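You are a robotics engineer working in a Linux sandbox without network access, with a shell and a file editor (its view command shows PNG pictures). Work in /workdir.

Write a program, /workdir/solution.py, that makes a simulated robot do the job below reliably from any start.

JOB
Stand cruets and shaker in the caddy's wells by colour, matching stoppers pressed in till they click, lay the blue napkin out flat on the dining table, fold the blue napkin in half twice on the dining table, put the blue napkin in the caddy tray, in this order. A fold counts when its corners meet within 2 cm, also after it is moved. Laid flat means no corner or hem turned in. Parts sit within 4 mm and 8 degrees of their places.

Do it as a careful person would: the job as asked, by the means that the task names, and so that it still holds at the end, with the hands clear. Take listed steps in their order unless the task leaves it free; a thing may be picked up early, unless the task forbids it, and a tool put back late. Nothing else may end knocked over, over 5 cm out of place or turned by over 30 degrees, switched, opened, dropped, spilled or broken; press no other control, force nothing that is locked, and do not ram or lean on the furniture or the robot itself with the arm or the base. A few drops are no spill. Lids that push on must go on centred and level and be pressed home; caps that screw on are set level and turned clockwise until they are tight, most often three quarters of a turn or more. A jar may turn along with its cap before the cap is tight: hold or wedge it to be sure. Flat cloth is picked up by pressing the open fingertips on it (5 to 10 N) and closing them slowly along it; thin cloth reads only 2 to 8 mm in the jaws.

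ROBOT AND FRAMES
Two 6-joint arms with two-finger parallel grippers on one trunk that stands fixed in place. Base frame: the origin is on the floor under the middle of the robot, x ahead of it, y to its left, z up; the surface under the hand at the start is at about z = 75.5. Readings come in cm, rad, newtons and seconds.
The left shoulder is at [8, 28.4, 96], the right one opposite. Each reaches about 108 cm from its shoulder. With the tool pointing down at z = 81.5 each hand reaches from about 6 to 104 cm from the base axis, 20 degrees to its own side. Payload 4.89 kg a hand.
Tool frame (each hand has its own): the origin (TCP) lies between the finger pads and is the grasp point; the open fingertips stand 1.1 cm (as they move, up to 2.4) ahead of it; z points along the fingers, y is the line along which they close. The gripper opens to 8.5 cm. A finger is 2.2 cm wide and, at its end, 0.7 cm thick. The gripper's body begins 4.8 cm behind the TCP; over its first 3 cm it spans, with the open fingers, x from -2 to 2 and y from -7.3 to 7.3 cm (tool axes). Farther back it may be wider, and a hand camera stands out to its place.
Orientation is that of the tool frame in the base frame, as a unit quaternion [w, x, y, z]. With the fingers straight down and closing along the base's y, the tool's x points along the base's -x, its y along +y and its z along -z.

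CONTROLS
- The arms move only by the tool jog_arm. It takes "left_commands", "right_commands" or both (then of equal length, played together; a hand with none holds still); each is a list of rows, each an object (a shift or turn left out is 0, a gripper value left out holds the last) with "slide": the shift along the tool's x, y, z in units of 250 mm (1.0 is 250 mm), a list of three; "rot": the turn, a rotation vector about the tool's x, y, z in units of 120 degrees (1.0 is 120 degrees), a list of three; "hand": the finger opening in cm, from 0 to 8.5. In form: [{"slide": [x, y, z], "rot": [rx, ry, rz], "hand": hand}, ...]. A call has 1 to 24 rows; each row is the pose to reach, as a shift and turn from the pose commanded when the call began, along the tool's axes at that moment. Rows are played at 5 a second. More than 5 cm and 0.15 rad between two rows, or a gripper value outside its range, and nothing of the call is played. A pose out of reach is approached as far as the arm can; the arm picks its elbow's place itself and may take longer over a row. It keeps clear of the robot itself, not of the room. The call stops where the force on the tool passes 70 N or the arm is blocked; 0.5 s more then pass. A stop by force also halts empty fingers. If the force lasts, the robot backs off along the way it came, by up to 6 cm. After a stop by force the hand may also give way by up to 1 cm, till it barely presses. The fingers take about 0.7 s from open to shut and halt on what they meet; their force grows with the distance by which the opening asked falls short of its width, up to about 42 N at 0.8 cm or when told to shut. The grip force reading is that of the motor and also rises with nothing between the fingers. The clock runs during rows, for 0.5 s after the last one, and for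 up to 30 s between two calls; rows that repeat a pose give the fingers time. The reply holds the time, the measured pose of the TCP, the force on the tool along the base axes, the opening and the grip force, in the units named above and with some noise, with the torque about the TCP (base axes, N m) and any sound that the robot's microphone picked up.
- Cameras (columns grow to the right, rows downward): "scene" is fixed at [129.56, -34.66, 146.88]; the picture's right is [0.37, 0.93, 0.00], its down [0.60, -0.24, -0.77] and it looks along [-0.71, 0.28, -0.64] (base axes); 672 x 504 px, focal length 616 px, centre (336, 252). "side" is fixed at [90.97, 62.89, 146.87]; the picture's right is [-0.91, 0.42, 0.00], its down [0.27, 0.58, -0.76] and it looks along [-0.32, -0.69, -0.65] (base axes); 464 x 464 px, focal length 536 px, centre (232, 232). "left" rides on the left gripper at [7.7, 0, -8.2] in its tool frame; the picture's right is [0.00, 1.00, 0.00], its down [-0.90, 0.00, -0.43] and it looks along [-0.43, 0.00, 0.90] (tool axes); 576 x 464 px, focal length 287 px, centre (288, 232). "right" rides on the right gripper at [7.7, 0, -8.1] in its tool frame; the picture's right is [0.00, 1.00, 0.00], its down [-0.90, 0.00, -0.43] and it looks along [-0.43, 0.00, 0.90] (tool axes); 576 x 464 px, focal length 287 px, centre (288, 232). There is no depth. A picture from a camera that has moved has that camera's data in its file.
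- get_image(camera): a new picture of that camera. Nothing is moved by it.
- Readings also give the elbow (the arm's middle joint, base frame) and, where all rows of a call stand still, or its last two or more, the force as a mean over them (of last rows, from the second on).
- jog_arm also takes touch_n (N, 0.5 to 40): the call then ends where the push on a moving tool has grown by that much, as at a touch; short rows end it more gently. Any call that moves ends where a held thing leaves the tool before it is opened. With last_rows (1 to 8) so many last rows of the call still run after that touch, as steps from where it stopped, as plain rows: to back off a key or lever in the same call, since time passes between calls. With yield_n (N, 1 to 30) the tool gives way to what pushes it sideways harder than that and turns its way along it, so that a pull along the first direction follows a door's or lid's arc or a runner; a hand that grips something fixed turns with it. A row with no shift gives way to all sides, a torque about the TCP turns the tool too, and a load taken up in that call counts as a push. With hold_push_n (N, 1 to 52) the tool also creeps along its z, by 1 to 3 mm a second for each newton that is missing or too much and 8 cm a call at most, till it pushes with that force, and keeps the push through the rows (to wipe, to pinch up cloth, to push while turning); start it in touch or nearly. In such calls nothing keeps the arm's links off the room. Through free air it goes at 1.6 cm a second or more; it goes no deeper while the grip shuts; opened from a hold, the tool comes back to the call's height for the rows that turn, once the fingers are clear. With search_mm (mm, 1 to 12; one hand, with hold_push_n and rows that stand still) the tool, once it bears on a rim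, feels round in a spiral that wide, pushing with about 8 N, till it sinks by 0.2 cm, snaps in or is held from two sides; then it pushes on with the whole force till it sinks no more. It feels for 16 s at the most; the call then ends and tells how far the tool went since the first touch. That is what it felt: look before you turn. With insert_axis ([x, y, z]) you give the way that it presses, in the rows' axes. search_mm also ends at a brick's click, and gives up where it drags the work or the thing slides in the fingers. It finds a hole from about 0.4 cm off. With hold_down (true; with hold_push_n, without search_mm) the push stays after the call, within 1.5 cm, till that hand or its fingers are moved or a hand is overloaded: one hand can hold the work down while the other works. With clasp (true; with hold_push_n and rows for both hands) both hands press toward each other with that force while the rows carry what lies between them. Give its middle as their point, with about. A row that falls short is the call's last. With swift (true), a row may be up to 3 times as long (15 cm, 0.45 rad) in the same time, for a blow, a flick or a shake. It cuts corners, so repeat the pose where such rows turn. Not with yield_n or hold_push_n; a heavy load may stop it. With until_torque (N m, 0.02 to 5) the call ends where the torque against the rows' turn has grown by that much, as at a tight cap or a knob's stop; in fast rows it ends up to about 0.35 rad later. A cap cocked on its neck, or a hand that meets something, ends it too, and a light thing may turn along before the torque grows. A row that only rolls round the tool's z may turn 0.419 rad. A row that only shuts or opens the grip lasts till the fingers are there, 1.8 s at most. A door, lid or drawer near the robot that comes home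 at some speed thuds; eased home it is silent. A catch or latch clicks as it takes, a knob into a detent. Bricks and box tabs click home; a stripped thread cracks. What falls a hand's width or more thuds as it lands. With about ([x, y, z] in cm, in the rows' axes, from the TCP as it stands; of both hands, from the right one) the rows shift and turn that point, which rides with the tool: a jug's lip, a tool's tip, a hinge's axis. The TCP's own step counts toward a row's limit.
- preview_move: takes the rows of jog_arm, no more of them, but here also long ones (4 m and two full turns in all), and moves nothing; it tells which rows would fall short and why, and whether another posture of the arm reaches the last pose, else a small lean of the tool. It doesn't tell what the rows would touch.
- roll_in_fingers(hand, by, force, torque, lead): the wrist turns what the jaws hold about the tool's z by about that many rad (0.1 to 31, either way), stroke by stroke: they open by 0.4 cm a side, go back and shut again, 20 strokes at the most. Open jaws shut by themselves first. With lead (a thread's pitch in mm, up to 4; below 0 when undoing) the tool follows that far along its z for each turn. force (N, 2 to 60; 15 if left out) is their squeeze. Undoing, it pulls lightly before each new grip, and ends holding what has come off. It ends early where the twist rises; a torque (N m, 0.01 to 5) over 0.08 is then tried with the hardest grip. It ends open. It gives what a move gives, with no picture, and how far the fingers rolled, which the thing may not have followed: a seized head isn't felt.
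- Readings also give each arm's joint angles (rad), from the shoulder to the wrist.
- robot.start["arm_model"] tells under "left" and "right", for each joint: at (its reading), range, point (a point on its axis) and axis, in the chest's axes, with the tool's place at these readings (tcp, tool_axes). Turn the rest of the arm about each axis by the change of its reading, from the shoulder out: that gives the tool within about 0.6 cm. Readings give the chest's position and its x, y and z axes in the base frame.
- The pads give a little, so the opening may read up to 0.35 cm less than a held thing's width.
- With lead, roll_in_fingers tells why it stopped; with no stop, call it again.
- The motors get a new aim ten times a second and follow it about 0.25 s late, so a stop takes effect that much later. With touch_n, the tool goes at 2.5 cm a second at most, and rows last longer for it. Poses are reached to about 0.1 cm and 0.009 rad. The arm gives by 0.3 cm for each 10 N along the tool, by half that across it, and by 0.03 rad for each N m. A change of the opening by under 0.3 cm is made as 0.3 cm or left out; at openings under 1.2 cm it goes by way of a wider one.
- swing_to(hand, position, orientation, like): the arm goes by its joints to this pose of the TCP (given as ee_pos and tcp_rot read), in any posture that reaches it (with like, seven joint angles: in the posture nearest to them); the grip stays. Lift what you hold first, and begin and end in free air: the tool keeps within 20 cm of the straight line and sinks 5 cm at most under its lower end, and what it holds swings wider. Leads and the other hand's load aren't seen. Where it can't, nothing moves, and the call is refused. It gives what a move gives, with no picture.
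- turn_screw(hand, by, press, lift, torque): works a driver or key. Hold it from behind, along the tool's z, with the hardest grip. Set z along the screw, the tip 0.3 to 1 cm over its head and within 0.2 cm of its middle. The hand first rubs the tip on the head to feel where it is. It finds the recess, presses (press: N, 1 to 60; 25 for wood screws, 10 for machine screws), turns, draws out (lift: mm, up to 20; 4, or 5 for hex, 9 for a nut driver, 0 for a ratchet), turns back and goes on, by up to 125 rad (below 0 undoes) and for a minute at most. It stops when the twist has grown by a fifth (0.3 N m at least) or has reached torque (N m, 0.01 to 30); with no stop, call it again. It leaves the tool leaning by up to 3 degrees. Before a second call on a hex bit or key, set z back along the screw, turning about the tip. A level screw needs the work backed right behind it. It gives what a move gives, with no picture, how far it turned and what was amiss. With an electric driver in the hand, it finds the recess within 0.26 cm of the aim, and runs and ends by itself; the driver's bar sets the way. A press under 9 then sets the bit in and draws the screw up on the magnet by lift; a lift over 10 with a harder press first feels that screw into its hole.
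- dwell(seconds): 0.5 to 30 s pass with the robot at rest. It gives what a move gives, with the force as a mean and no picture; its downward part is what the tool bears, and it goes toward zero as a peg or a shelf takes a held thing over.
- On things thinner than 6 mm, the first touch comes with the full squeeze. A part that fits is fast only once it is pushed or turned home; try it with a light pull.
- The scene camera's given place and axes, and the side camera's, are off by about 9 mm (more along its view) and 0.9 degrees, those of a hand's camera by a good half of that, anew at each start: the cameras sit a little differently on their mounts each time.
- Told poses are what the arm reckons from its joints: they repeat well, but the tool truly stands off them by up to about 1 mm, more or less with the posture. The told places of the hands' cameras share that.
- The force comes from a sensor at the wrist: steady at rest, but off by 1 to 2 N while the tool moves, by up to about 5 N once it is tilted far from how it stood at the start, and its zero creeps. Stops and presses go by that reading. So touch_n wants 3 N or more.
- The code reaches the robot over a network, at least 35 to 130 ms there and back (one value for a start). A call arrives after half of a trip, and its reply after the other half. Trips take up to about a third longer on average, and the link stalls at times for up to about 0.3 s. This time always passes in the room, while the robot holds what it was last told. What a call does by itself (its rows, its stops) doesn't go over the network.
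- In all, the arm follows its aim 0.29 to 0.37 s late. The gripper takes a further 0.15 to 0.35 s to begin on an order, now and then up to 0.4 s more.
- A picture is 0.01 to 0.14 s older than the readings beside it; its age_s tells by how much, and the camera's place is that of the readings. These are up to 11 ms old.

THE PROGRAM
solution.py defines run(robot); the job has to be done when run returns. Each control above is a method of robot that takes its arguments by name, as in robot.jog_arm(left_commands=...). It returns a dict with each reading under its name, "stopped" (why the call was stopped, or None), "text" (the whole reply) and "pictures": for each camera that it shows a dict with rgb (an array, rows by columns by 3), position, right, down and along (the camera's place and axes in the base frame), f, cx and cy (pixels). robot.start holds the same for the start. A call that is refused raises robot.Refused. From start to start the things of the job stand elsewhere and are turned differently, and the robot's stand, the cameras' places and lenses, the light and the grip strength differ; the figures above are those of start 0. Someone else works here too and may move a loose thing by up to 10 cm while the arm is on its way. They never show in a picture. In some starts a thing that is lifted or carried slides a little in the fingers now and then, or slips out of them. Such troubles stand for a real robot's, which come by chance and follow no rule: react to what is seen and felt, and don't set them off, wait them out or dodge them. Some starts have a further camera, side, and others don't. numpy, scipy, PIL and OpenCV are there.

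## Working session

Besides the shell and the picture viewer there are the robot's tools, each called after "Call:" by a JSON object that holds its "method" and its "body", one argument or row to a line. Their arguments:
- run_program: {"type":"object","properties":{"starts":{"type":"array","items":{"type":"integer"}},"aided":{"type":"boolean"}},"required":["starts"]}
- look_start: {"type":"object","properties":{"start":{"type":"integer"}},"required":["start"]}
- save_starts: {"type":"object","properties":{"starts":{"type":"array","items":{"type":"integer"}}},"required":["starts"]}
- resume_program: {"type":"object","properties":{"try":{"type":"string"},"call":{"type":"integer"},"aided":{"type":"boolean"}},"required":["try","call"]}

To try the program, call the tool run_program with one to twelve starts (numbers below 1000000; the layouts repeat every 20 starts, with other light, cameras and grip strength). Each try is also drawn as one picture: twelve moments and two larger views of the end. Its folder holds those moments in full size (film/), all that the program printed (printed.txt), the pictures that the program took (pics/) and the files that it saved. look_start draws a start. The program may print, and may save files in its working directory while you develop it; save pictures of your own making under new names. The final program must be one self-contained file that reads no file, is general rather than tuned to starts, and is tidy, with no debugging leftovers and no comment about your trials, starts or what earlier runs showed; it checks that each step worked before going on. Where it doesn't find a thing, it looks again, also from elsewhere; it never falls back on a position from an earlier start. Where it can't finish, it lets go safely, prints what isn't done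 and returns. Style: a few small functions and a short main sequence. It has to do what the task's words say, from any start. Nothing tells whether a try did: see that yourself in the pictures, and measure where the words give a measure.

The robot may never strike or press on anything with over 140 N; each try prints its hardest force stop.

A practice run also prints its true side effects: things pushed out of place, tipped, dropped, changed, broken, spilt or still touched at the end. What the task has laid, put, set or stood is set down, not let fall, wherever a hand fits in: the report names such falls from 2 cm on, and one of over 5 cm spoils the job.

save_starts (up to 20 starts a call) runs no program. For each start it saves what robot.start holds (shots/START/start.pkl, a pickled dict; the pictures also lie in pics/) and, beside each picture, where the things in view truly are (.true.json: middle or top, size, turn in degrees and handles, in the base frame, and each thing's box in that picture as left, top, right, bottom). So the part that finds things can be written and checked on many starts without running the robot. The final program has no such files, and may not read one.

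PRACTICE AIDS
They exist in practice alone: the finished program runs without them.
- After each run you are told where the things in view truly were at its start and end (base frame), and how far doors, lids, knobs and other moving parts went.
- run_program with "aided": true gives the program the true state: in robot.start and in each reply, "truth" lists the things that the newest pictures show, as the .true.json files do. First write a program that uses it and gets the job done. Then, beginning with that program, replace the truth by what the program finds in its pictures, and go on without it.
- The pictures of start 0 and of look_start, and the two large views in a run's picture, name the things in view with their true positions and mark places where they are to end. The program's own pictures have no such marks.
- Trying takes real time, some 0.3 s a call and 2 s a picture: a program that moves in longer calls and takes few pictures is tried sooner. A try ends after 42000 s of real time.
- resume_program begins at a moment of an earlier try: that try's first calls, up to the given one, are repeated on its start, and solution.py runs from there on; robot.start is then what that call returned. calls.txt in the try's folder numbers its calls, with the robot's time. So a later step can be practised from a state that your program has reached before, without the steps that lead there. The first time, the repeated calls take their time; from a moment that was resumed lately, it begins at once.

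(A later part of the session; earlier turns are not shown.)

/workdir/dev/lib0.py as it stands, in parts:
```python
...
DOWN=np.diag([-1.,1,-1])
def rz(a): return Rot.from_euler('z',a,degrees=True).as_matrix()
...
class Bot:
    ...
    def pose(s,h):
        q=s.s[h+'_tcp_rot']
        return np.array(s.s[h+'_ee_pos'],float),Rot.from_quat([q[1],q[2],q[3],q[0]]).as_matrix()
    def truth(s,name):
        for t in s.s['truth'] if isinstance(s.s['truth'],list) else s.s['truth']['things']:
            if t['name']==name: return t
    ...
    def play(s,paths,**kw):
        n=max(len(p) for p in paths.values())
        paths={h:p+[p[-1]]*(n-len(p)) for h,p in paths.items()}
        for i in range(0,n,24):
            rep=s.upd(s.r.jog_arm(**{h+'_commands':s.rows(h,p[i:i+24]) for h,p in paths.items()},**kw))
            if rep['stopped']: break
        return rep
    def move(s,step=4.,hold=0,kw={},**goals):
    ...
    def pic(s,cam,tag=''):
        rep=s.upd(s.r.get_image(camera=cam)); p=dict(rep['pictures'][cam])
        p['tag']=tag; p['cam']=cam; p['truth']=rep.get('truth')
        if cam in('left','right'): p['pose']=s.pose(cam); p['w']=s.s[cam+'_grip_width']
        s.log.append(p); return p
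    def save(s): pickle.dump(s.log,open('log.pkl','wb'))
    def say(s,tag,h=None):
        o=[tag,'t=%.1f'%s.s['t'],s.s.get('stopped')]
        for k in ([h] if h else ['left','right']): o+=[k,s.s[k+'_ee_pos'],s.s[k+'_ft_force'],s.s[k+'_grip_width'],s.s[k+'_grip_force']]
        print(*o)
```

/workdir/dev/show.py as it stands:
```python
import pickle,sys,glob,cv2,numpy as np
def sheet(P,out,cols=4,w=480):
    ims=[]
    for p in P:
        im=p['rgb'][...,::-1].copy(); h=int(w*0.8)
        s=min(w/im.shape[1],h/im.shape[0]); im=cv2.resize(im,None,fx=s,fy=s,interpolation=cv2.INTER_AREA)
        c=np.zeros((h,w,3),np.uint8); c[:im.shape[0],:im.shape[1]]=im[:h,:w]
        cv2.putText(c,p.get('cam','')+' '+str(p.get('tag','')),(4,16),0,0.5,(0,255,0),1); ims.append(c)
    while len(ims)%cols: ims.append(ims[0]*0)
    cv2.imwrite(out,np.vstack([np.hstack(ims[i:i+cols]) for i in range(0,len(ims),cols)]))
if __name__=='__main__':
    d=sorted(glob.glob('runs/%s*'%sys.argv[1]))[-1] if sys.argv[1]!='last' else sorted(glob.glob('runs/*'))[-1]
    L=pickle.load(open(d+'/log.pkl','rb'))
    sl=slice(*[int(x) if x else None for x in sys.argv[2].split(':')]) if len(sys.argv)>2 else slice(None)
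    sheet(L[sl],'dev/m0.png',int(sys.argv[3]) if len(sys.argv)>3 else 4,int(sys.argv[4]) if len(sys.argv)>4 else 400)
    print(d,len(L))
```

Call:
{"method": "run_program", "body": {
  "starts": [0],
  "aided": true
}}

```text
start 0: the program ran to its end; ended at 72 s after 39 calls; force stops 0; side effects: blue napkin is still touched; picture: runs/003_start0/film.png
truly, at the start (base frame, cm): table caddy middle [66.0, -36.0, 77.0], turned -90.0 degrees; soy cruet middle [63.3, 21.5, 80.0], turned -90.0 degrees; vinegar cruet middle [70.8, 30.5, 80.0], turned -90.0 degrees; chili cruet middle [70.8, 21.5, 80.0], turned -90.0 degrees; sesame shaker middle [63.3, 30.5, 79.2], turned -90.0 degrees; black stopper middle [55.8, 31.6, 77.0], turned -90.0 degrees; white stopper middle [55.8, 20.6, 77.0], turned -90.0 degrees; red stopper middle [55.8, 26.1, 77.0], turned -90.0 degrees; blue napkin middle [66.5, -2.9, 77.4], its own corners [[57.6, -9.1, 75.7], [60.0, -0.1, 75.6], [64.3, 11.3, 77.3], [77.2, -8.7, 75.6]], 33% lying open; dining table top [85.0, -5.0, 75.5], turned 90.0 degrees; caddy tray top [62.9, -36.0, 76.1], turned -90.0 degrees; yellow drying tray middle [62.8, 26.0, 76.0], turned -90.0 degrees
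truly, at the end (base frame, cm): table caddy middle [66.0, -36.0, 77.0], turned -90.0 degrees; soy cruet middle [63.3, 21.5, 80.0], turned -90.0 degrees; vinegar cruet middle [70.8, 30.5, 80.0], turned -90.0 degrees; chili cruet middle [70.8, 21.5, 80.0], turned -90.0 degrees; sesame shaker middle [63.3, 30.5, 79.2], turned -90.0 degrees; black stopper middle [55.8, 31.6, 77.0], turned -90.0 degrees; white stopper middle [55.8, 20.6, 77.0], turned -90.0 degrees; red stopper middle [55.8, 26.1, 77.0], turned -90.0 degrees; blue napkin middle [66.5, -3.3, 78.0], its own corners [[57.4, -9.3, 75.6], [59.4, -0.5, 75.6], [65.4, 10.7, 81.4], [76.7, -6.3, 78.4]], 33% lying open; dining table top [85.0, -5.0, 75.5], turned 90.0 degrees; caddy tray top [62.9, -36.0, 76.1], turned -90.0 degrees; yellow drying tray middle [62.8, 26.0, 76.0], turned -90.0 degrees
6.99, 76.57] [0.7, -0.5, 1.1] 8.51 0.0
 rest t=8.5 None right [55.04, -16.98, 76.58] [0.7, -0.6, 1.1] 8.51 0.1
touch 6 t=12.5 stopped in row 8 (right hand): the force on the tool changed by as much as was asked; the commanded pose now lies on the row's line, as far along as the tool got right [54.96, -16.96, 77.39] [0.3, -0.3, 0.9] 6.05 0.1
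 rest t=13.8 None right [54.96, -16.96, 77.39] [0.1, -0.5, 0.7] 6.05 0.1
touch 4 t=17.4 stopped in row 7 (right hand): the force on the tool changed by as much as was asked; the commanded pose now lies on the row's line, as far along as the tool got right [54.98, -17.06, 77.76] [-0.6, -0.1, 0.6] 4.03 0.1
 rest t=18.5 None right [54.98, -17.06, 77.76] [-0.8, 0.3, 0.4] 4.03 0.0
touch 2.5 t=22.1 stopped in row 6 (right hand): the force on the tool changed by as much as was asked; the commanded pose now lies on the row's line, as far along as the tool got right [55.11, -17.02, 77.87] [-0.6, 0.1, 0.4] 2.52 0.1
 rest t=23.1 None right [55.01, -17.01, 77.87] [-0.2, -0.1, 0.5] 2.52 0.0
touch 0 t=26.7 stopped in row 6 (right hand): the force on the tool changed by as much as was asked; the commanded pose now lies on the row's line, as far along as the tool got right [55.04, -17.02, 77.88] [-0.5, 0.5, 1.1] 0.0 30.3
 rest t=27.8 None right [55.04, -17.02, 77.88] [-0.6, 0.2, 0.7] 0.0 31.1
touch t=35.1 stopped in row 10 (right hand): the force on the tool changed by as much as was asked; the commanded pose now lies on the row's line, as far along as the tool got right [75.05, -6.59, 77.87] [0.2, -0.2, 1.4] 4.0 0.2
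pinch t=49.3 None right [75.07, -6.59, 78.0] [-1.3, -0.6, 6.7] 0.25 6.0
49.562222480773926
pinched ([[57.4, -9.2, 75.6], [59.8, -0.4, 75.6], [63.8, 11.2, 76.3], [77.4, -6.8, 75.6]], 81.1, 0.36)
lift t=51.3 None right [74.96, -6.65, 82.5] [-0.3, 0.3, -0.6] 0.25 6.2
lift ([[57.4, -9.2, 75.6], [59.8, -0.4, 75.6], [64.1, 11.2, 77.2], [76.7, -6.4, 78.5]], 81.9, 0.35)
touch t=59.0 stopped in row 11 (left hand): the force on the tool changed by as much as was asked; the commanded pose now lies on the row's line, as far along as the tool got left [65.48, 8.52, 77.67] [-0.6, -0.1, 1.6] 5.04 0.1
pinch t=69.7 None left [65.54, 8.47, 78.01] [0.9, -0.4, 6.5] 0.25 3.5
pinched ([[57.4, -9.2, 75.6], [59.8, -0.4, 75.6], [65.4, 10.6, 77.1], [76.7, -6.3, 78.5]], 81.9, 0.33)
lift t=71.5 None left [65.42, 8.62, 82.31] [0.3, -0.4, -0.3] 0.2 42.5
lift ([[57.4, -9.3, 75.6], [59.4, -0.5, 75.6], [65.4, 10.7, 81.4], [76.7, -6.3, 78.5]], 82.1, 0.33)
```

```bash
cd /workdir; head -2 runs/003*/printed.txt; python3 dev/show.py last : 4 480
```

```text
touch 8.5 t=7.4 stopped in row 13 (right hand): the force on the tool changed by as much as was asked; the commanded pose now lies on the row's line, as far along as the tool got right [55.04, -16.99, 76.57] [0.7, -0.5, 1.1] 8.51 0.0
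 rest t=8.5 None right [55.04, -16.98, 76.58] [0.7, -0.6, 1.1] 8.51 0.1
runs/003_start0 12
```

View /workdir/dev/m0.png

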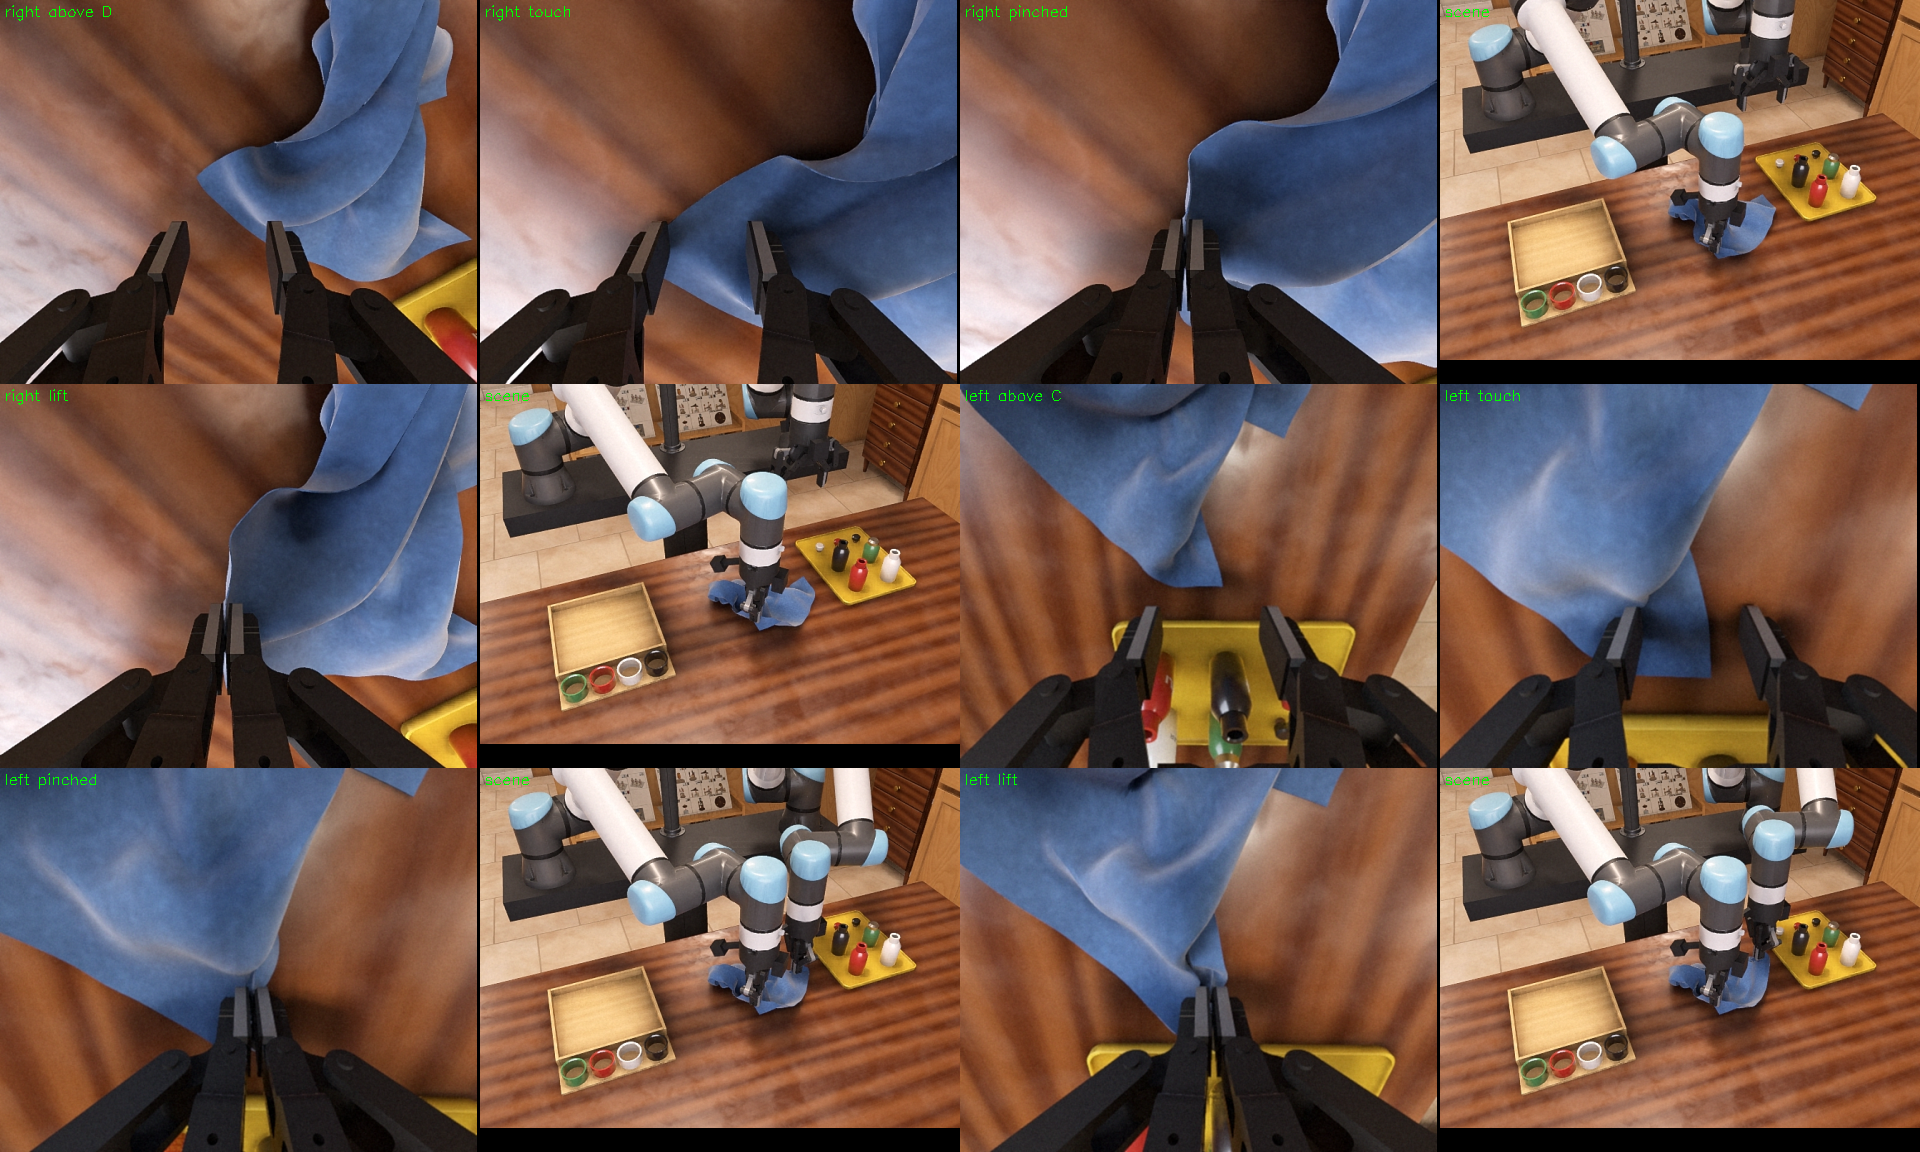

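```bash
cd /workdir; cat > dev/e3.py <<'E'
TZ=75.5
def nap(b,tag):
    t=b.truth('blue napkin'); print(tag,t and (t['own_corners'],t['top_z'],t['lies_open']))
def snap(b,tag,cams=('scene','side')):
    for c in cams: b.pic(c,tag)
    b.say(tag); nap(b,tag)
def run(robot):
    b=Bot(robot)
    t0=time.time()
    RR=rz(90)@DOWN; RL=rz(90)@DOWN
    b.move(right=([72,-14,100],rz(45)@DOWN),left=([68,7,100],RL),step=2); snap(b,'up')
    b.move(right=([66,-16,112],rz(45)@DOWN),left=([66,7,112],RL),step=2); snap(b,'up2')
    for k in range(4):
        p,R=b.pose('left')
        b.move(left=(p+[0,1,0],R),step=0.5,hold=3); b.say('stretch')
    snap(b,'stretched',('scene','side','left','right'))
    print(time.time()-t0)
    b.save()
E
cat dev/lib0.py dev/e3.py > solution.py
```

```text
(no output)
```

Call:
{"method": "resume_program", "body": {
  "try": "003_start0",
  "call": 39,
  "aided": true
}}

```text
start 0: the program ran to its end; ended at 84 s after 14 calls; force stops 0; side effects: blue napkin is still touched; picture: runs/004_start0/film.png
truly, at the start (base frame, cm): table caddy middle [66.0, -36.0, 77.0], turned -90.0 degrees; soy cruet middle [63.3, 21.5, 80.0], turned -90.0 degrees; vinegar cruet middle [70.8, 30.5, 80.0], turned -90.0 degrees; chili cruet middle [70.8, 21.5, 80.0], turned -90.0 degrees; sesame shaker middle [63.3, 30.5, 79.2], turned -90.0 degrees; black stopper middle [55.8, 31.6, 77.0], turned -90.0 degrees; white stopper middle [55.8, 20.6, 77.0], turned -90.0 degrees; red stopper middle [55.8, 26.1, 77.0], turned -90.0 degrees; blue napkin middle [66.5, -2.9, 77.4], its own corners [[57.6, -9.1, 75.7], [60.0, -0.1, 75.6], [64.3, 11.3, 77.3], [77.2, -8.7, 75.6]], 33% lying open; dining table top [85.0, -5.0, 75.5], turned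 90.0 degrees; caddy tray top [62.9, -36.0, 76.1], turned -90.0 degrees; yellow drying tray middle [62.8, 26.0, 76.0], turned -90.0 degrees
truly, at the end (base frame, cm): table caddy middle [66.0, -36.0, 77.0], turned -90.0 degrees; soy cruet middle [63.3, 21.5, 80.0], turned -90.0 degrees; vinegar cruet middle [70.8, 30.5, 80.0], turned -90.0 degrees; chili cruet middle [70.8, 21.5, 80.0], turned -90.0 degrees; sesame shaker middle [63.3, 30.5, 79.2], turned -90.0 degrees; black stopper middle [55.8, 31.6, 77.0], turned -90.0 degrees; white stopper middle [55.8, 20.6, 77.0], turned -90.0 degrees; red stopper middle [55.8, 26.1, 77.0], turned -90.0 degrees; blue napkin middle [65.2, -3.5, 99.7], its own corners [[60.9, -18.5, 87.3], [64.1, 8.5, 84.6], [65.9, 13.1, 110.8], [67.3, -13.4, 107.4]], 14% lying open; dining table top [85.0, -5.0, 75.5], turned 90.0 degrees; caddy tray top [62.9, -36.0, 76.1], turned -90.0 degrees; yellow drying tray middle [62.8, 26.0, 76.0], turned -90.0 degrees
up t=74.5 None left [68.1, 7.03, 99.97] [-0.1, -0.1, -0.4] 0.2 41.6 right [71.97, -14.02, 100.02] [0.3, -0.2, -0.6] 0.25 6.0
up ([[63.0, -19.9, 77.2], [64.7, 7.2, 75.6], [68.0, 9.1, 99.1], [73.6, -13.7, 95.9]], 99.8, 0.26)
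up2 t=76.8 None left [65.94, 7.01, 112.02] [0.1, -2.6, -0.3] 0.2 41.6 right [65.94, -15.97, 111.92] [0.3, 2.2, -0.4] 0.25 6.1
up2 ([[56.9, -17.9, 88.8], [63.6, 6.8, 87.2], [65.8, 9.1, 111.1], [67.6, -15.6, 107.9]], 111.8, 0.17)
stretch t=78.7 None left [65.97, 7.89, 111.99] [-0.3, -6.3, 0.1] 0.2 41.7 right [65.93, -15.85, 111.92] [0.2, 5.7, -0.3] 0.25 7.2
stretch t=80.6 None left [65.91, 8.79, 111.99] [0.2, -9.2, -0.2] 0.2 42.4 right [65.91, -15.74, 111.94] [0.3, 9.7, -0.6] 0.31 9.2
stretch t=82.3 None left [65.89, 9.54, 112.06] [0.1, -14.5, 0.1] 0.2 41.5 right [65.89, -15.56, 111.92] [0.2, 13.9, -0.8] 0.36 11.6
stretch t=84.0 None left [65.89, 10.78, 112.01] [-0.5, -11.0, -0.2] 0.2 41.6 right [65.91, -15.68, 111.93] [0.2, 10.9, -0.9] 0.28 9.5
stretched t=84.0 None left [65.89, 10.78, 112.01] [-0.5, -11.0, -0.2] 0.2 41.6 right [65.91, -15.68, 111.93] [0.2, 10.9, -0.9] 0.28 9.5
stretched ([[61.0, -18.5, 87.3], [64.1, 8.5, 84.6], [65.9, 13.1, 110.8], [67.3, -13.4, 107.4]], 111.5, 0.14)
64.34070348739624
```

```bash
cd /workdir; python3 dev/show.py last : 4 480
```

```text
runs/004_start0 8
```

View /workdir/dev/m0.png

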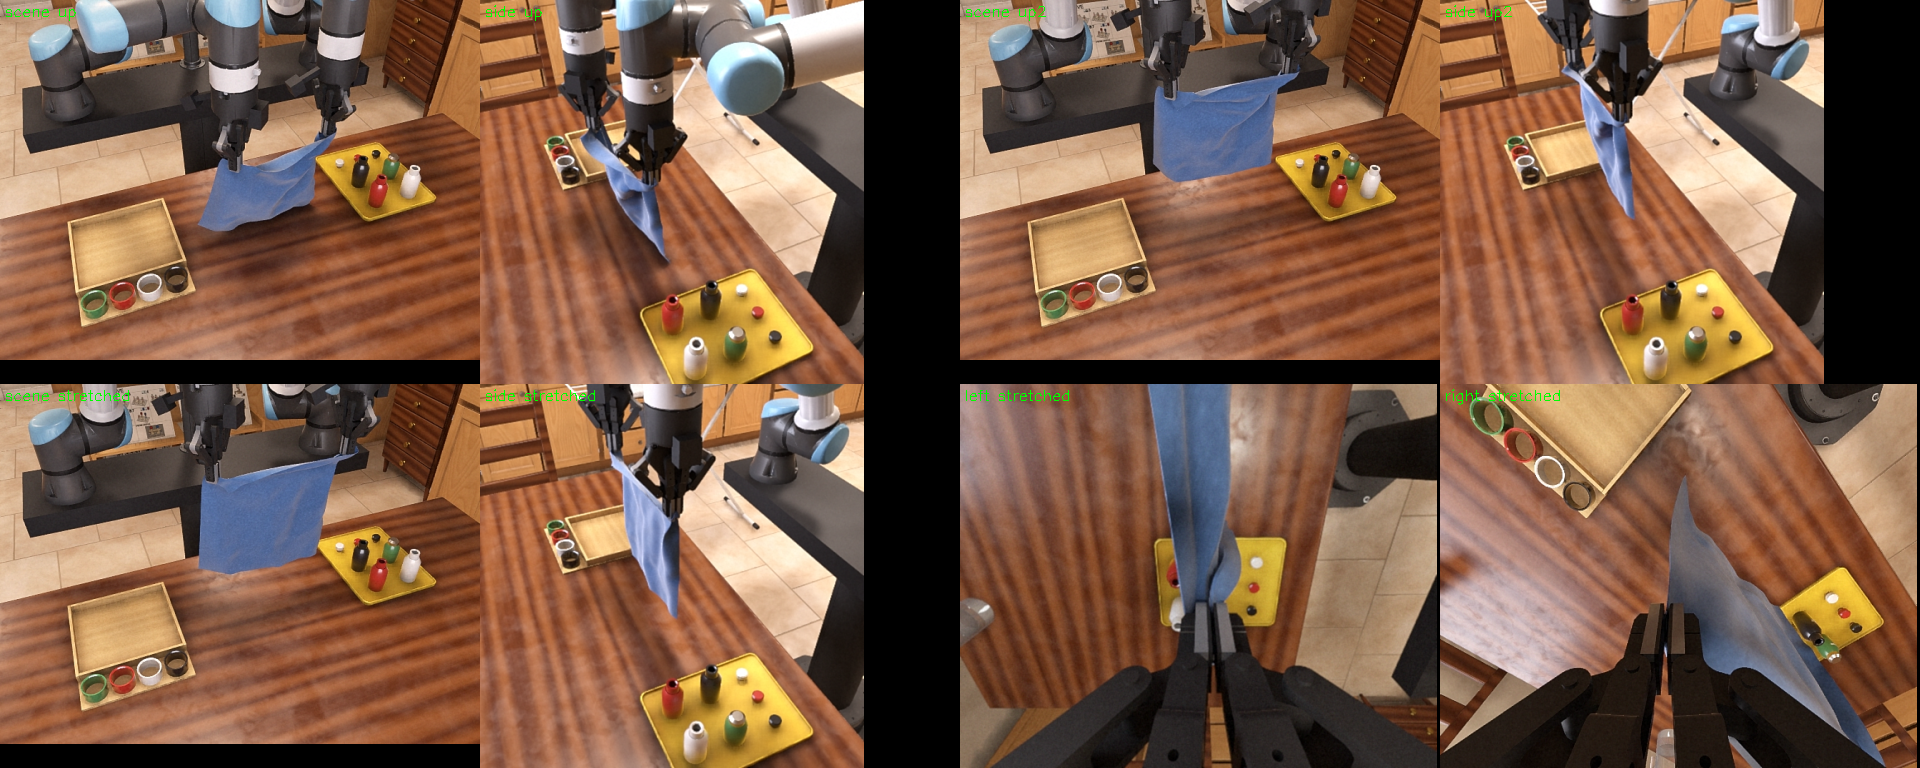

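```bash
cd /workdir; cat > dev/e4.py <<'E'
TZ=75.5
def nap(b,tag):
    t=b.truth('blue napkin'); print(tag,t and (t['own_corners'],t['top_z'],t['lies_open']))
def snap(b,tag,cams=('scene','side')):
    for c in cams: b.pic(c,tag)
    b.say(tag); nap(b,tag)
def run(robot):
    b=Bot(robot)
    t0=time.time()
    RR=rz(45)@DOWN; RL=rz(90)@DOWN
    yl,yr=8,-16.5
    b.move(right=([52,yr,105],RR),left=([52,yl,105],RL),step=2); snap(b,'a',('side',))
    b.move(right=([64,yr,92],RR),left=([64,yl,92],RL),step=2); snap(b,'b',('side',))
    b.move(right=([76,yr,80],RR),left=([76,yl,80],RL),step=2); snap(b,'c',('side',))
    b.move(right=([80,yr,78.4],RR),left=([80,yl,78.4],RL),step=1); snap(b,'d',('scene','side','left','right'))
    b.move(right=(None,None,4),left=(None,None,4),hold=3); snap(b,'open',('left','right'))
    b.move(right=([80,yr,90],RR),left=([80,yl,90],RL),step=2); snap(b,'up',('left','right'))
    b.move(right=([70,-12,105],DOWN,8.5),left=([66,25,105],DOWN,8.5),step=4); snap(b,'away',('scene','side','right'))
    print(time.time()-t0)
    b.save()
E
cat dev/lib0.py dev/e4.py > solution.py; cat runs/004*/calls.txt | tail -3
```

```text
51 84.2 s get_image
52 84.3 s get_image
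53 84.4 s get_image
```

Call:
{"method": "resume_program", "body": {
  "try": "004_start0",
  "call": 53,
  "aided": true
}}

```text
start 0: the program ran to its end; ended at 102 s after 21 calls; force stops 0; side effects: none; picture: runs/005_start0/film.png
truly, at the start (base frame, cm): table caddy middle [66.0, -36.0, 77.0], turned -90.0 degrees; soy cruet middle [63.3, 21.5, 80.0], turned -90.0 degrees; vinegar cruet middle [70.8, 30.5, 80.0], turned -90.0 degrees; chili cruet middle [70.8, 21.5, 80.0], turned -90.0 degrees; sesame shaker middle [63.3, 30.5, 79.2], turned -90.0 degrees; black stopper middle [55.8, 31.6, 77.0], turned -90.0 degrees; white stopper middle [55.8, 20.6, 77.0], turned -90.0 degrees; red stopper middle [55.8, 26.1, 77.0], turned -90.0 degrees; blue napkin middle [66.5, -2.9, 77.4], its own corners [[57.6, -9.1, 75.7], [60.0, -0.1, 75.6], [64.3, 11.3, 77.3], [77.2, -8.7, 75.6]], 33% lying open; dining table top [85.0, -5.0, 75.5], turned 90.0 degrees; caddy tray top [62.9, -36.0, 76.1], turned -90.0 degrees; yellow drying tray middle [62.8, 26.0, 76.0], turned -90.0 degrees
truly, at the end (base frame, cm): table caddy middle [66.0, -36.0, 77.0], turned -90.0 degrees; soy cruet middle [63.3, 21.5, 80.0], turned -90.0 degrees; vinegar cruet middle [70.8, 30.5, 80.0], turned -90.0 degrees; chili cruet middle [70.8, 21.5, 80.0], turned -90.0 degrees; sesame shaker middle [63.3, 30.5, 79.2], turned -90.0 degrees; black stopper middle [55.8, 31.6, 77.0], turned -90.0 degrees; white stopper middle [55.8, 20.6, 77.0], turned -90.0 degrees; red stopper middle [55.8, 26.1, 77.0], turned -90.0 degrees; blue napkin middle [70.3, -5.0, 75.7], its own corners [[57.4, -21.6, 75.6], [55.2, 7.6, 75.8], [81.0, 11.1, 75.6], [84.5, -16.3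, 75.6]], 91% lying open; dining table top [85.0, -5.0, 75.5], turned 90.0 degrees; caddy tray top [62.9, -36.0, 76.1], turned -90.0 degrees; yellow drying tray middle [62.8, 26.0, 76.0], turned -90.0 degrees
a t=86.8 None left [52.07, 8.23, 104.95] [-0.4, -1.1, 0.2] 0.2 41.8 right [52.1, -16.72, 105.08] [0.2, 1.2, 0.7] 0.25 5.9
a ([[44.5, -20.1, 81.2], [47.7, 6.6, 77.7], [52.0, 10.6, 103.8], [54.3, -15.5, 100.4]], 104.4, 0.21)
b t=89.4 None left [63.97, 7.97, 92.04] [-0.4, -0.5, 0.6] 0.2 41.7 right [63.98, -16.55, 91.94] [-0.2, 0.2, 0.1] 0.25 6.0
b ([[53.2, -21.9, 75.6], [50.2, 6.7, 75.8], [63.9, 10.3, 90.8], [66.4, -15.5, 87.2]], 91.5, 0.5)
c t=92.0 None left [76.03, 7.95, 79.97] [-0.6, -0.1, 0.1] 0.2 41.7 right [76.07, -16.45, 80.06] [-0.3, 0.2, 0.8] 0.25 5.8
c ([[54.0, -22.0, 75.6], [51.1, 7.1, 75.8], [76.0, 10.3, 78.7], [78.7, -15.6, 75.6]], 79.4, 0.85)
d t=93.8 None left [79.96, 7.97, 78.44] [-1.4, -0.1, 2.0] 0.2 41.6 right [79.95, -16.5, 78.46] [-0.6, 0.5, 1.1] 0.25 5.7
d ([[57.4, -21.6, 75.6], [55.3, 7.6, 75.8], [79.9, 10.3, 77.3], [83.2, -16.3, 75.6]], 77.9, 0.86)
open t=96.3 None left [79.95, 7.98, 78.46] [-0.4, -0.3, 0.5] 4.0 0.1 right [79.94, -16.49, 78.42] [-0.5, -0.1, 1.0] 4.03 0.1
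open ([[57.4, -21.6, 75.6], [55.3, 7.6, 75.7], [80.2, 10.6, 75.6], [84.5, -16.3, 75.6]], 77.9, 0.89)
up t=98.5 None left [80.0, 8.04, 89.96] [-0.4, -0.5, -0.5] 4.0 0.1 right [80.05, -16.5, 89.99] [0.6, -0.1, -0.3] 4.03 0.0
up ([[57.4, -21.6, 75.6], [55.2, 7.6, 75.8], [81.0, 11.1, 75.6], [84.5, -16.3, 75.6]], 77.9, 0.91)
away t=102.1 None left [65.88, 24.89, 104.99] [0.1, 0.3, 0.1] 8.51 0.1 right [69.97, -11.98, 104.98] [-0.4, 0.0, -0.4] 8.51 0.0
away ([[57.4, -21.6, 75.6], [55.2, 7.6, 75.8], [81.0, 11.1, 75.6], [84.5, -16.3, 75.6]], 77.9, 0.91)
61.084739685058594
```

```bash
cd /workdir; python3 dev/show.py last : 5 400
```

```text
runs/005_start0 14
```

View /workdir/dev/m0.png

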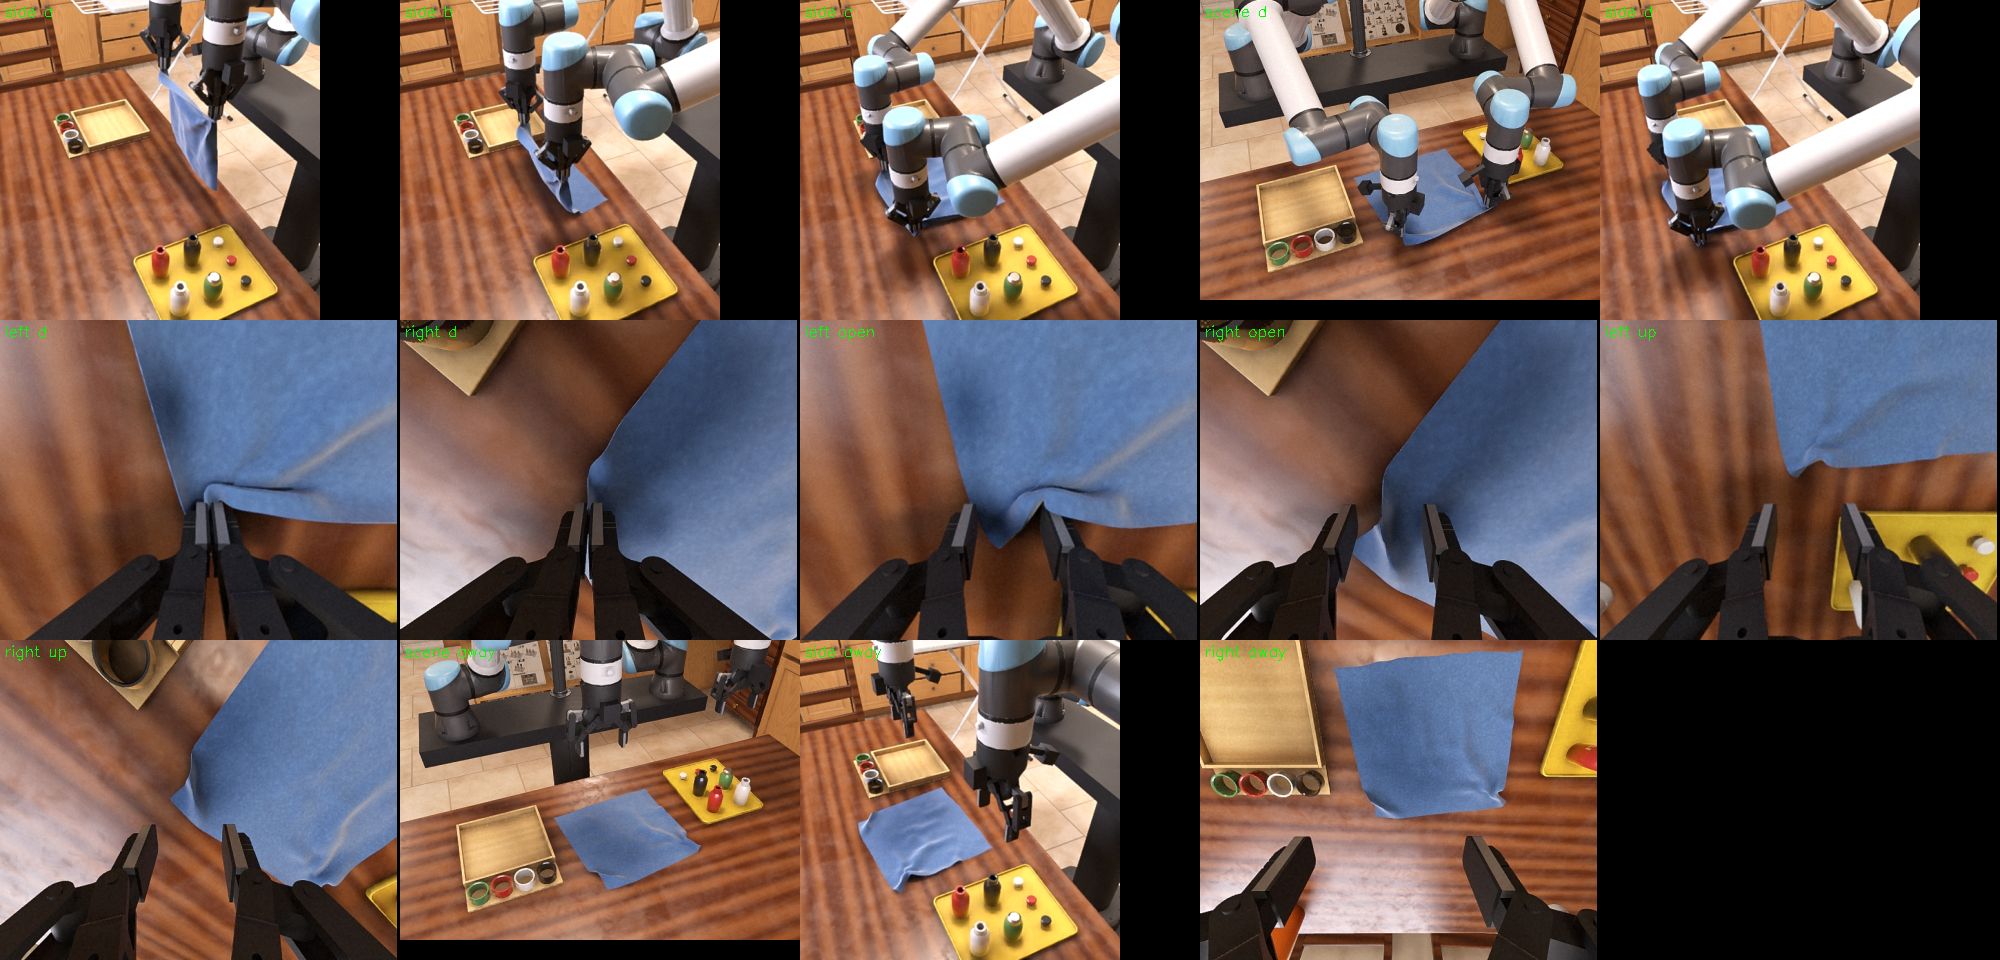

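```bash
cd /workdir; python3 - <<'E'
import pickle,cv2,numpy as np
L=pickle.load(open('runs/005_start0/log.pkl','rb'))
a=cv2.resize(L[13]['rgb'][0:270,170:490,::-1],None,fx=3,fy=3,interpolation=cv2.INTER_CUBIC)
b=cv2.resize(L[11]['rgb'][200:380,220:433,::-1],(960,810),interpolation=cv2.INTER_CUBIC)
cv2.imwrite('dev/m0.png',np.hstack([a,b]))
E
```

```text
(no output)
```

View /workdir/dev/m0.png

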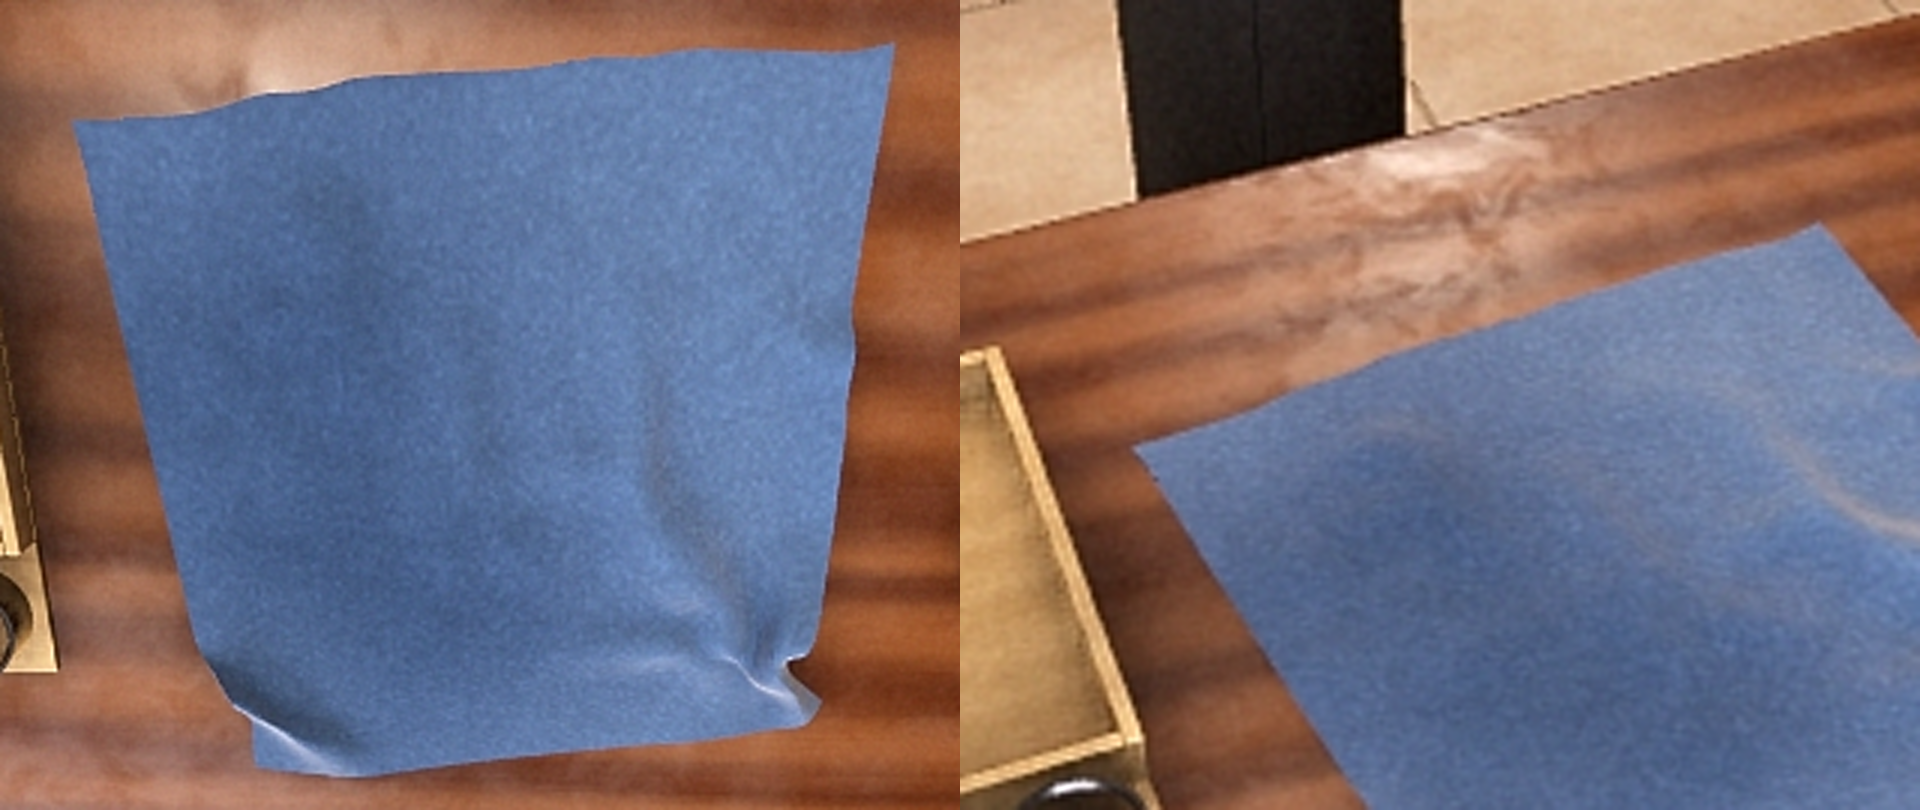

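```bash
cd /workdir; cat >> dev/lib0.py <<'E'
TZ=75.5
def tip(w): return float(np.interp(w,[0,2.5,4,6,8.5],[2.38,2.37,2.26,1.89,1.07]))
def nap(b,tag):
    t=b.truth('blue napkin'); print(' ',tag,t and (t['own_corners'],t['top_z'],t['lies_open']))
    return np.array(t['own_corners']) if t else None
def snap(b,tag,cams=('scene','side')):
    for c in cams: b.pic(c,tag)
    b.say(tag); return nap(b,tag)
def Y(a): return rz(a)@DOWN
def P(xy,z): return np.array([xy[0],xy[1],z],float)
E
cat > dev/e5.py <<'E'
def run(robot):
    b=Bot(robot)
    t0=time.time()
    RR=Y(-90); RL=Y(90)
    C=np.array([81.0,11.1]); D=np.array([84.5,-16.3])
    c=C+[-0.7,-0.5]; d=D+[-0.7,0.7]
    b.move(right=(P(d,84),RR,0),left=(P(c,84),RL,0)); snap(b,'above',('left','right'))
    b.move(right=(P(d,79),RR,0),left=(P(c,79),RL,0))
    b.move(right=(P(d,77.9),RR,0),left=(P(c,77.9),RL,0),step=0.4,hold=2); snap(b,'press',())
    b.move(right=(P(d+[1.5,-1.5],77.9),RR,0),left=(P(c+[2.5,1.5],77.9),RL,0),step=0.4); snap(b,'slide',('left','right'))
    b.move(right=(P(d+[1.5,-1.5],84),RR,3),left=(P(c+[2.5,1.5],84),RL,3),step=2); K=snap(b,'up',('left','right','scene'))
    A,B,C,D=K[:,:2]
    c=C+[-1.2,-1.3]; d=D+[-1.2,1.3]
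    b.move(right=(P(d,79),RR,3),left=(P(c,79),RL,3))
    b.move(right=(P(d,77.85),RR,3),left=(P(c,77.85),RL,3),step=0.4,hold=2); snap(b,'press',('left','right'))
    b.play({'right':[(P(d,77.9),RR,w) for w in (2,1.2,0,0)],'left':[(P(c,77.9),RL,w) for w in (2,1.2,0,0)]}); snap(b,'pinch',('left','right'))
    b.move(right=(P(d+[-2,0],84),RR),left=(P(c+[-2,0],84),RL),step=1); snap(b,'lift',('left','right','scene','side'))
    print(time.time()-t0)
    b.save()
E
cat dev/lib0.py dev/e5.py > solution.py; cat runs/005*/calls.txt | tail -1
```

```text
74 102.3 s get_image
```

Call:
{"method": "resume_program", "body": {
  "try": "005_start0",
  "call": 74,
  "aided": true
}}

```text
start 0: the program ran to its end; ended at 130 s after 24 calls; force stops 0; side effects: blue napkin is still touched; picture: runs/006_start0/film.png
truly, at the start (base frame, cm): table caddy middle [66.0, -36.0, 77.0], turned -90.0 degrees; soy cruet middle [63.3, 21.5, 80.0], turned -90.0 degrees; vinegar cruet middle [70.8, 30.5, 80.0], turned -90.0 degrees; chili cruet middle [70.8, 21.5, 80.0], turned -90.0 degrees; sesame shaker middle [63.3, 30.5, 79.2], turned -90.0 degrees; black stopper middle [55.8, 31.6, 77.0], turned -90.0 degrees; white stopper middle [55.8, 20.6, 77.0], turned -90.0 degrees; red stopper middle [55.8, 26.1, 77.0], turned -90.0 degrees; blue napkin middle [66.5, -2.9, 77.4], its own corners [[57.6, -9.1, 75.7], [60.0, -0.1, 75.6], [64.3, 11.3, 77.3], [77.2, -8.7, 75.6]], 33% lying open; dining table top [85.0, -5.0, 75.5], turned 90.0 degrees; caddy tray top [62.9, -36.0, 76.1], turned -90.0 degrees; yellow drying tray middle [62.8, 26.0, 76.0], turned -90.0 degrees
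truly, at the end (base frame, cm): table caddy middle [66.0, -36.0, 77.0], turned -90.0 degrees; soy cruet middle [63.3, 21.5, 80.0], turned -90.0 degrees; vinegar cruet middle [70.8, 30.5, 80.0], turned -90.0 degrees; chili cruet middle [70.8, 21.5, 80.0], turned -90.0 degrees; sesame shaker middle [63.3, 30.5, 79.2], turned -90.0 degrees; black stopper middle [55.8, 31.6, 77.0], turned -90.0 degrees; white stopper middle [55.8, 20.6, 77.0], turned -90.0 degrees; red stopper middle [55.8, 26.1, 77.0], turned -90.0 degrees; blue napkin middle [71.4, -4.4, 77.0], its own corners [[58.5, -20.5, 75.6], [56.5, 8.4, 75.8], [80.8, 11.7, 81.4], [82.7, -17.3, 81.4]], 86% lying open; dining table top [85.0, -5.0, 75.5], turned 90.0 degrees; caddy tray top [62.9, -36.0, 76.1], turned -90.0 degrees; yellow drying tray middle [62.8, 26.0, 76.0], turned -90.0 degrees
above t=105.8 None left [80.4, 10.67, 83.98] [0.4, 0.1, 0.4] 0.0 33.2 right [83.84, -15.71, 84.02] [-0.1, 0.8, 0.9] 0.0 33.8
  above ([[57.4, -21.6, 75.6], [55.2, 7.6, 75.8], [81.0, 11.1, 75.6], [84.5, -16.3, 75.6]], 77.9, 0.91)
press t=108.8 None left [80.34, 10.56, 77.95] [-0.3, -0.2, 1.5] 0.0 33.8 right [83.89, -15.6, 77.98] [-0.5, 0.5, 2.7] 0.0 33.6
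  press ([[57.4, -21.6, 75.6], [55.2, 7.6, 75.8], [81.5, 11.3, 75.5], [84.6, -16.3, 75.5]], 77.3, 0.92)
slide t=111.1 None left [82.76, 12.09, 77.95] [-0.7, -0.9, 2.7] 0.0 33.9 right [85.25, -17.08, 78.0] [-0.9, 1.3, 3.8] 0.0 33.6
  slide ([[57.6, -20.8, 75.6], [55.5, 7.9, 75.8], [83.9, 12.2, 75.5], [85.9, -17.7, 75.5]], 76.3, 0.97)
up t=112.8 None left [82.79, 12.11, 83.93] [-0.4, 0.0, -0.6] 3.0 0.1 right [85.25, -17.13, 83.77] [0.8, -0.2, -0.2] 3.0 0.1
  up ([[57.6, -20.8, 75.6], [55.5, 7.9, 75.8], [84.0, 11.9, 75.6], [85.8, -17.5, 75.7]], 76.7, 0.97)
press t=116.0 None left [82.78, 10.63, 77.95] [0.1, -0.4, 0.6] 3.0 0.1 right [84.58, -16.22, 77.97] [-0.5, 0.0, 2.6] 3.0 0.3
  press ([[57.6, -20.8, 75.6], [55.5, 7.9, 75.8], [83.9, 12.0, 75.6], [86.0, -17.4, 75.8]], 76.3, 0.97)
pinch t=127.3 None left [82.83, 10.6, 78.0] [-0.3, -0.6, 2.4] 0.2 10.2 right [84.6, -16.22, 78.02] [0.8, 0.3, 4.4] 0.25 5.4
  pinch ([[58.4, -20.6, 75.6], [56.5, 8.4, 75.8], [82.8, 11.7, 75.5], [84.7, -17.4, 75.7]], 77.0, 0.93)
lift t=129.7 None left [80.8, 10.54, 83.89] [0.2, 0.1, -0.7] 0.2 10.2 right [82.62, -16.2, 83.76] [0.0, 0.5, -0.4] 0.25 5.5
  lift ([[58.5, -20.5, 75.6], [56.5, 8.4, 75.8], [80.8, 11.7, 81.4], [82.7, -17.3, 81.4]], 82.7, 0.86)
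67.1802065372467
```

```bash
cd /workdir; python3 dev/show.py last : 5 400
```

```text
runs/006_start0 15
```

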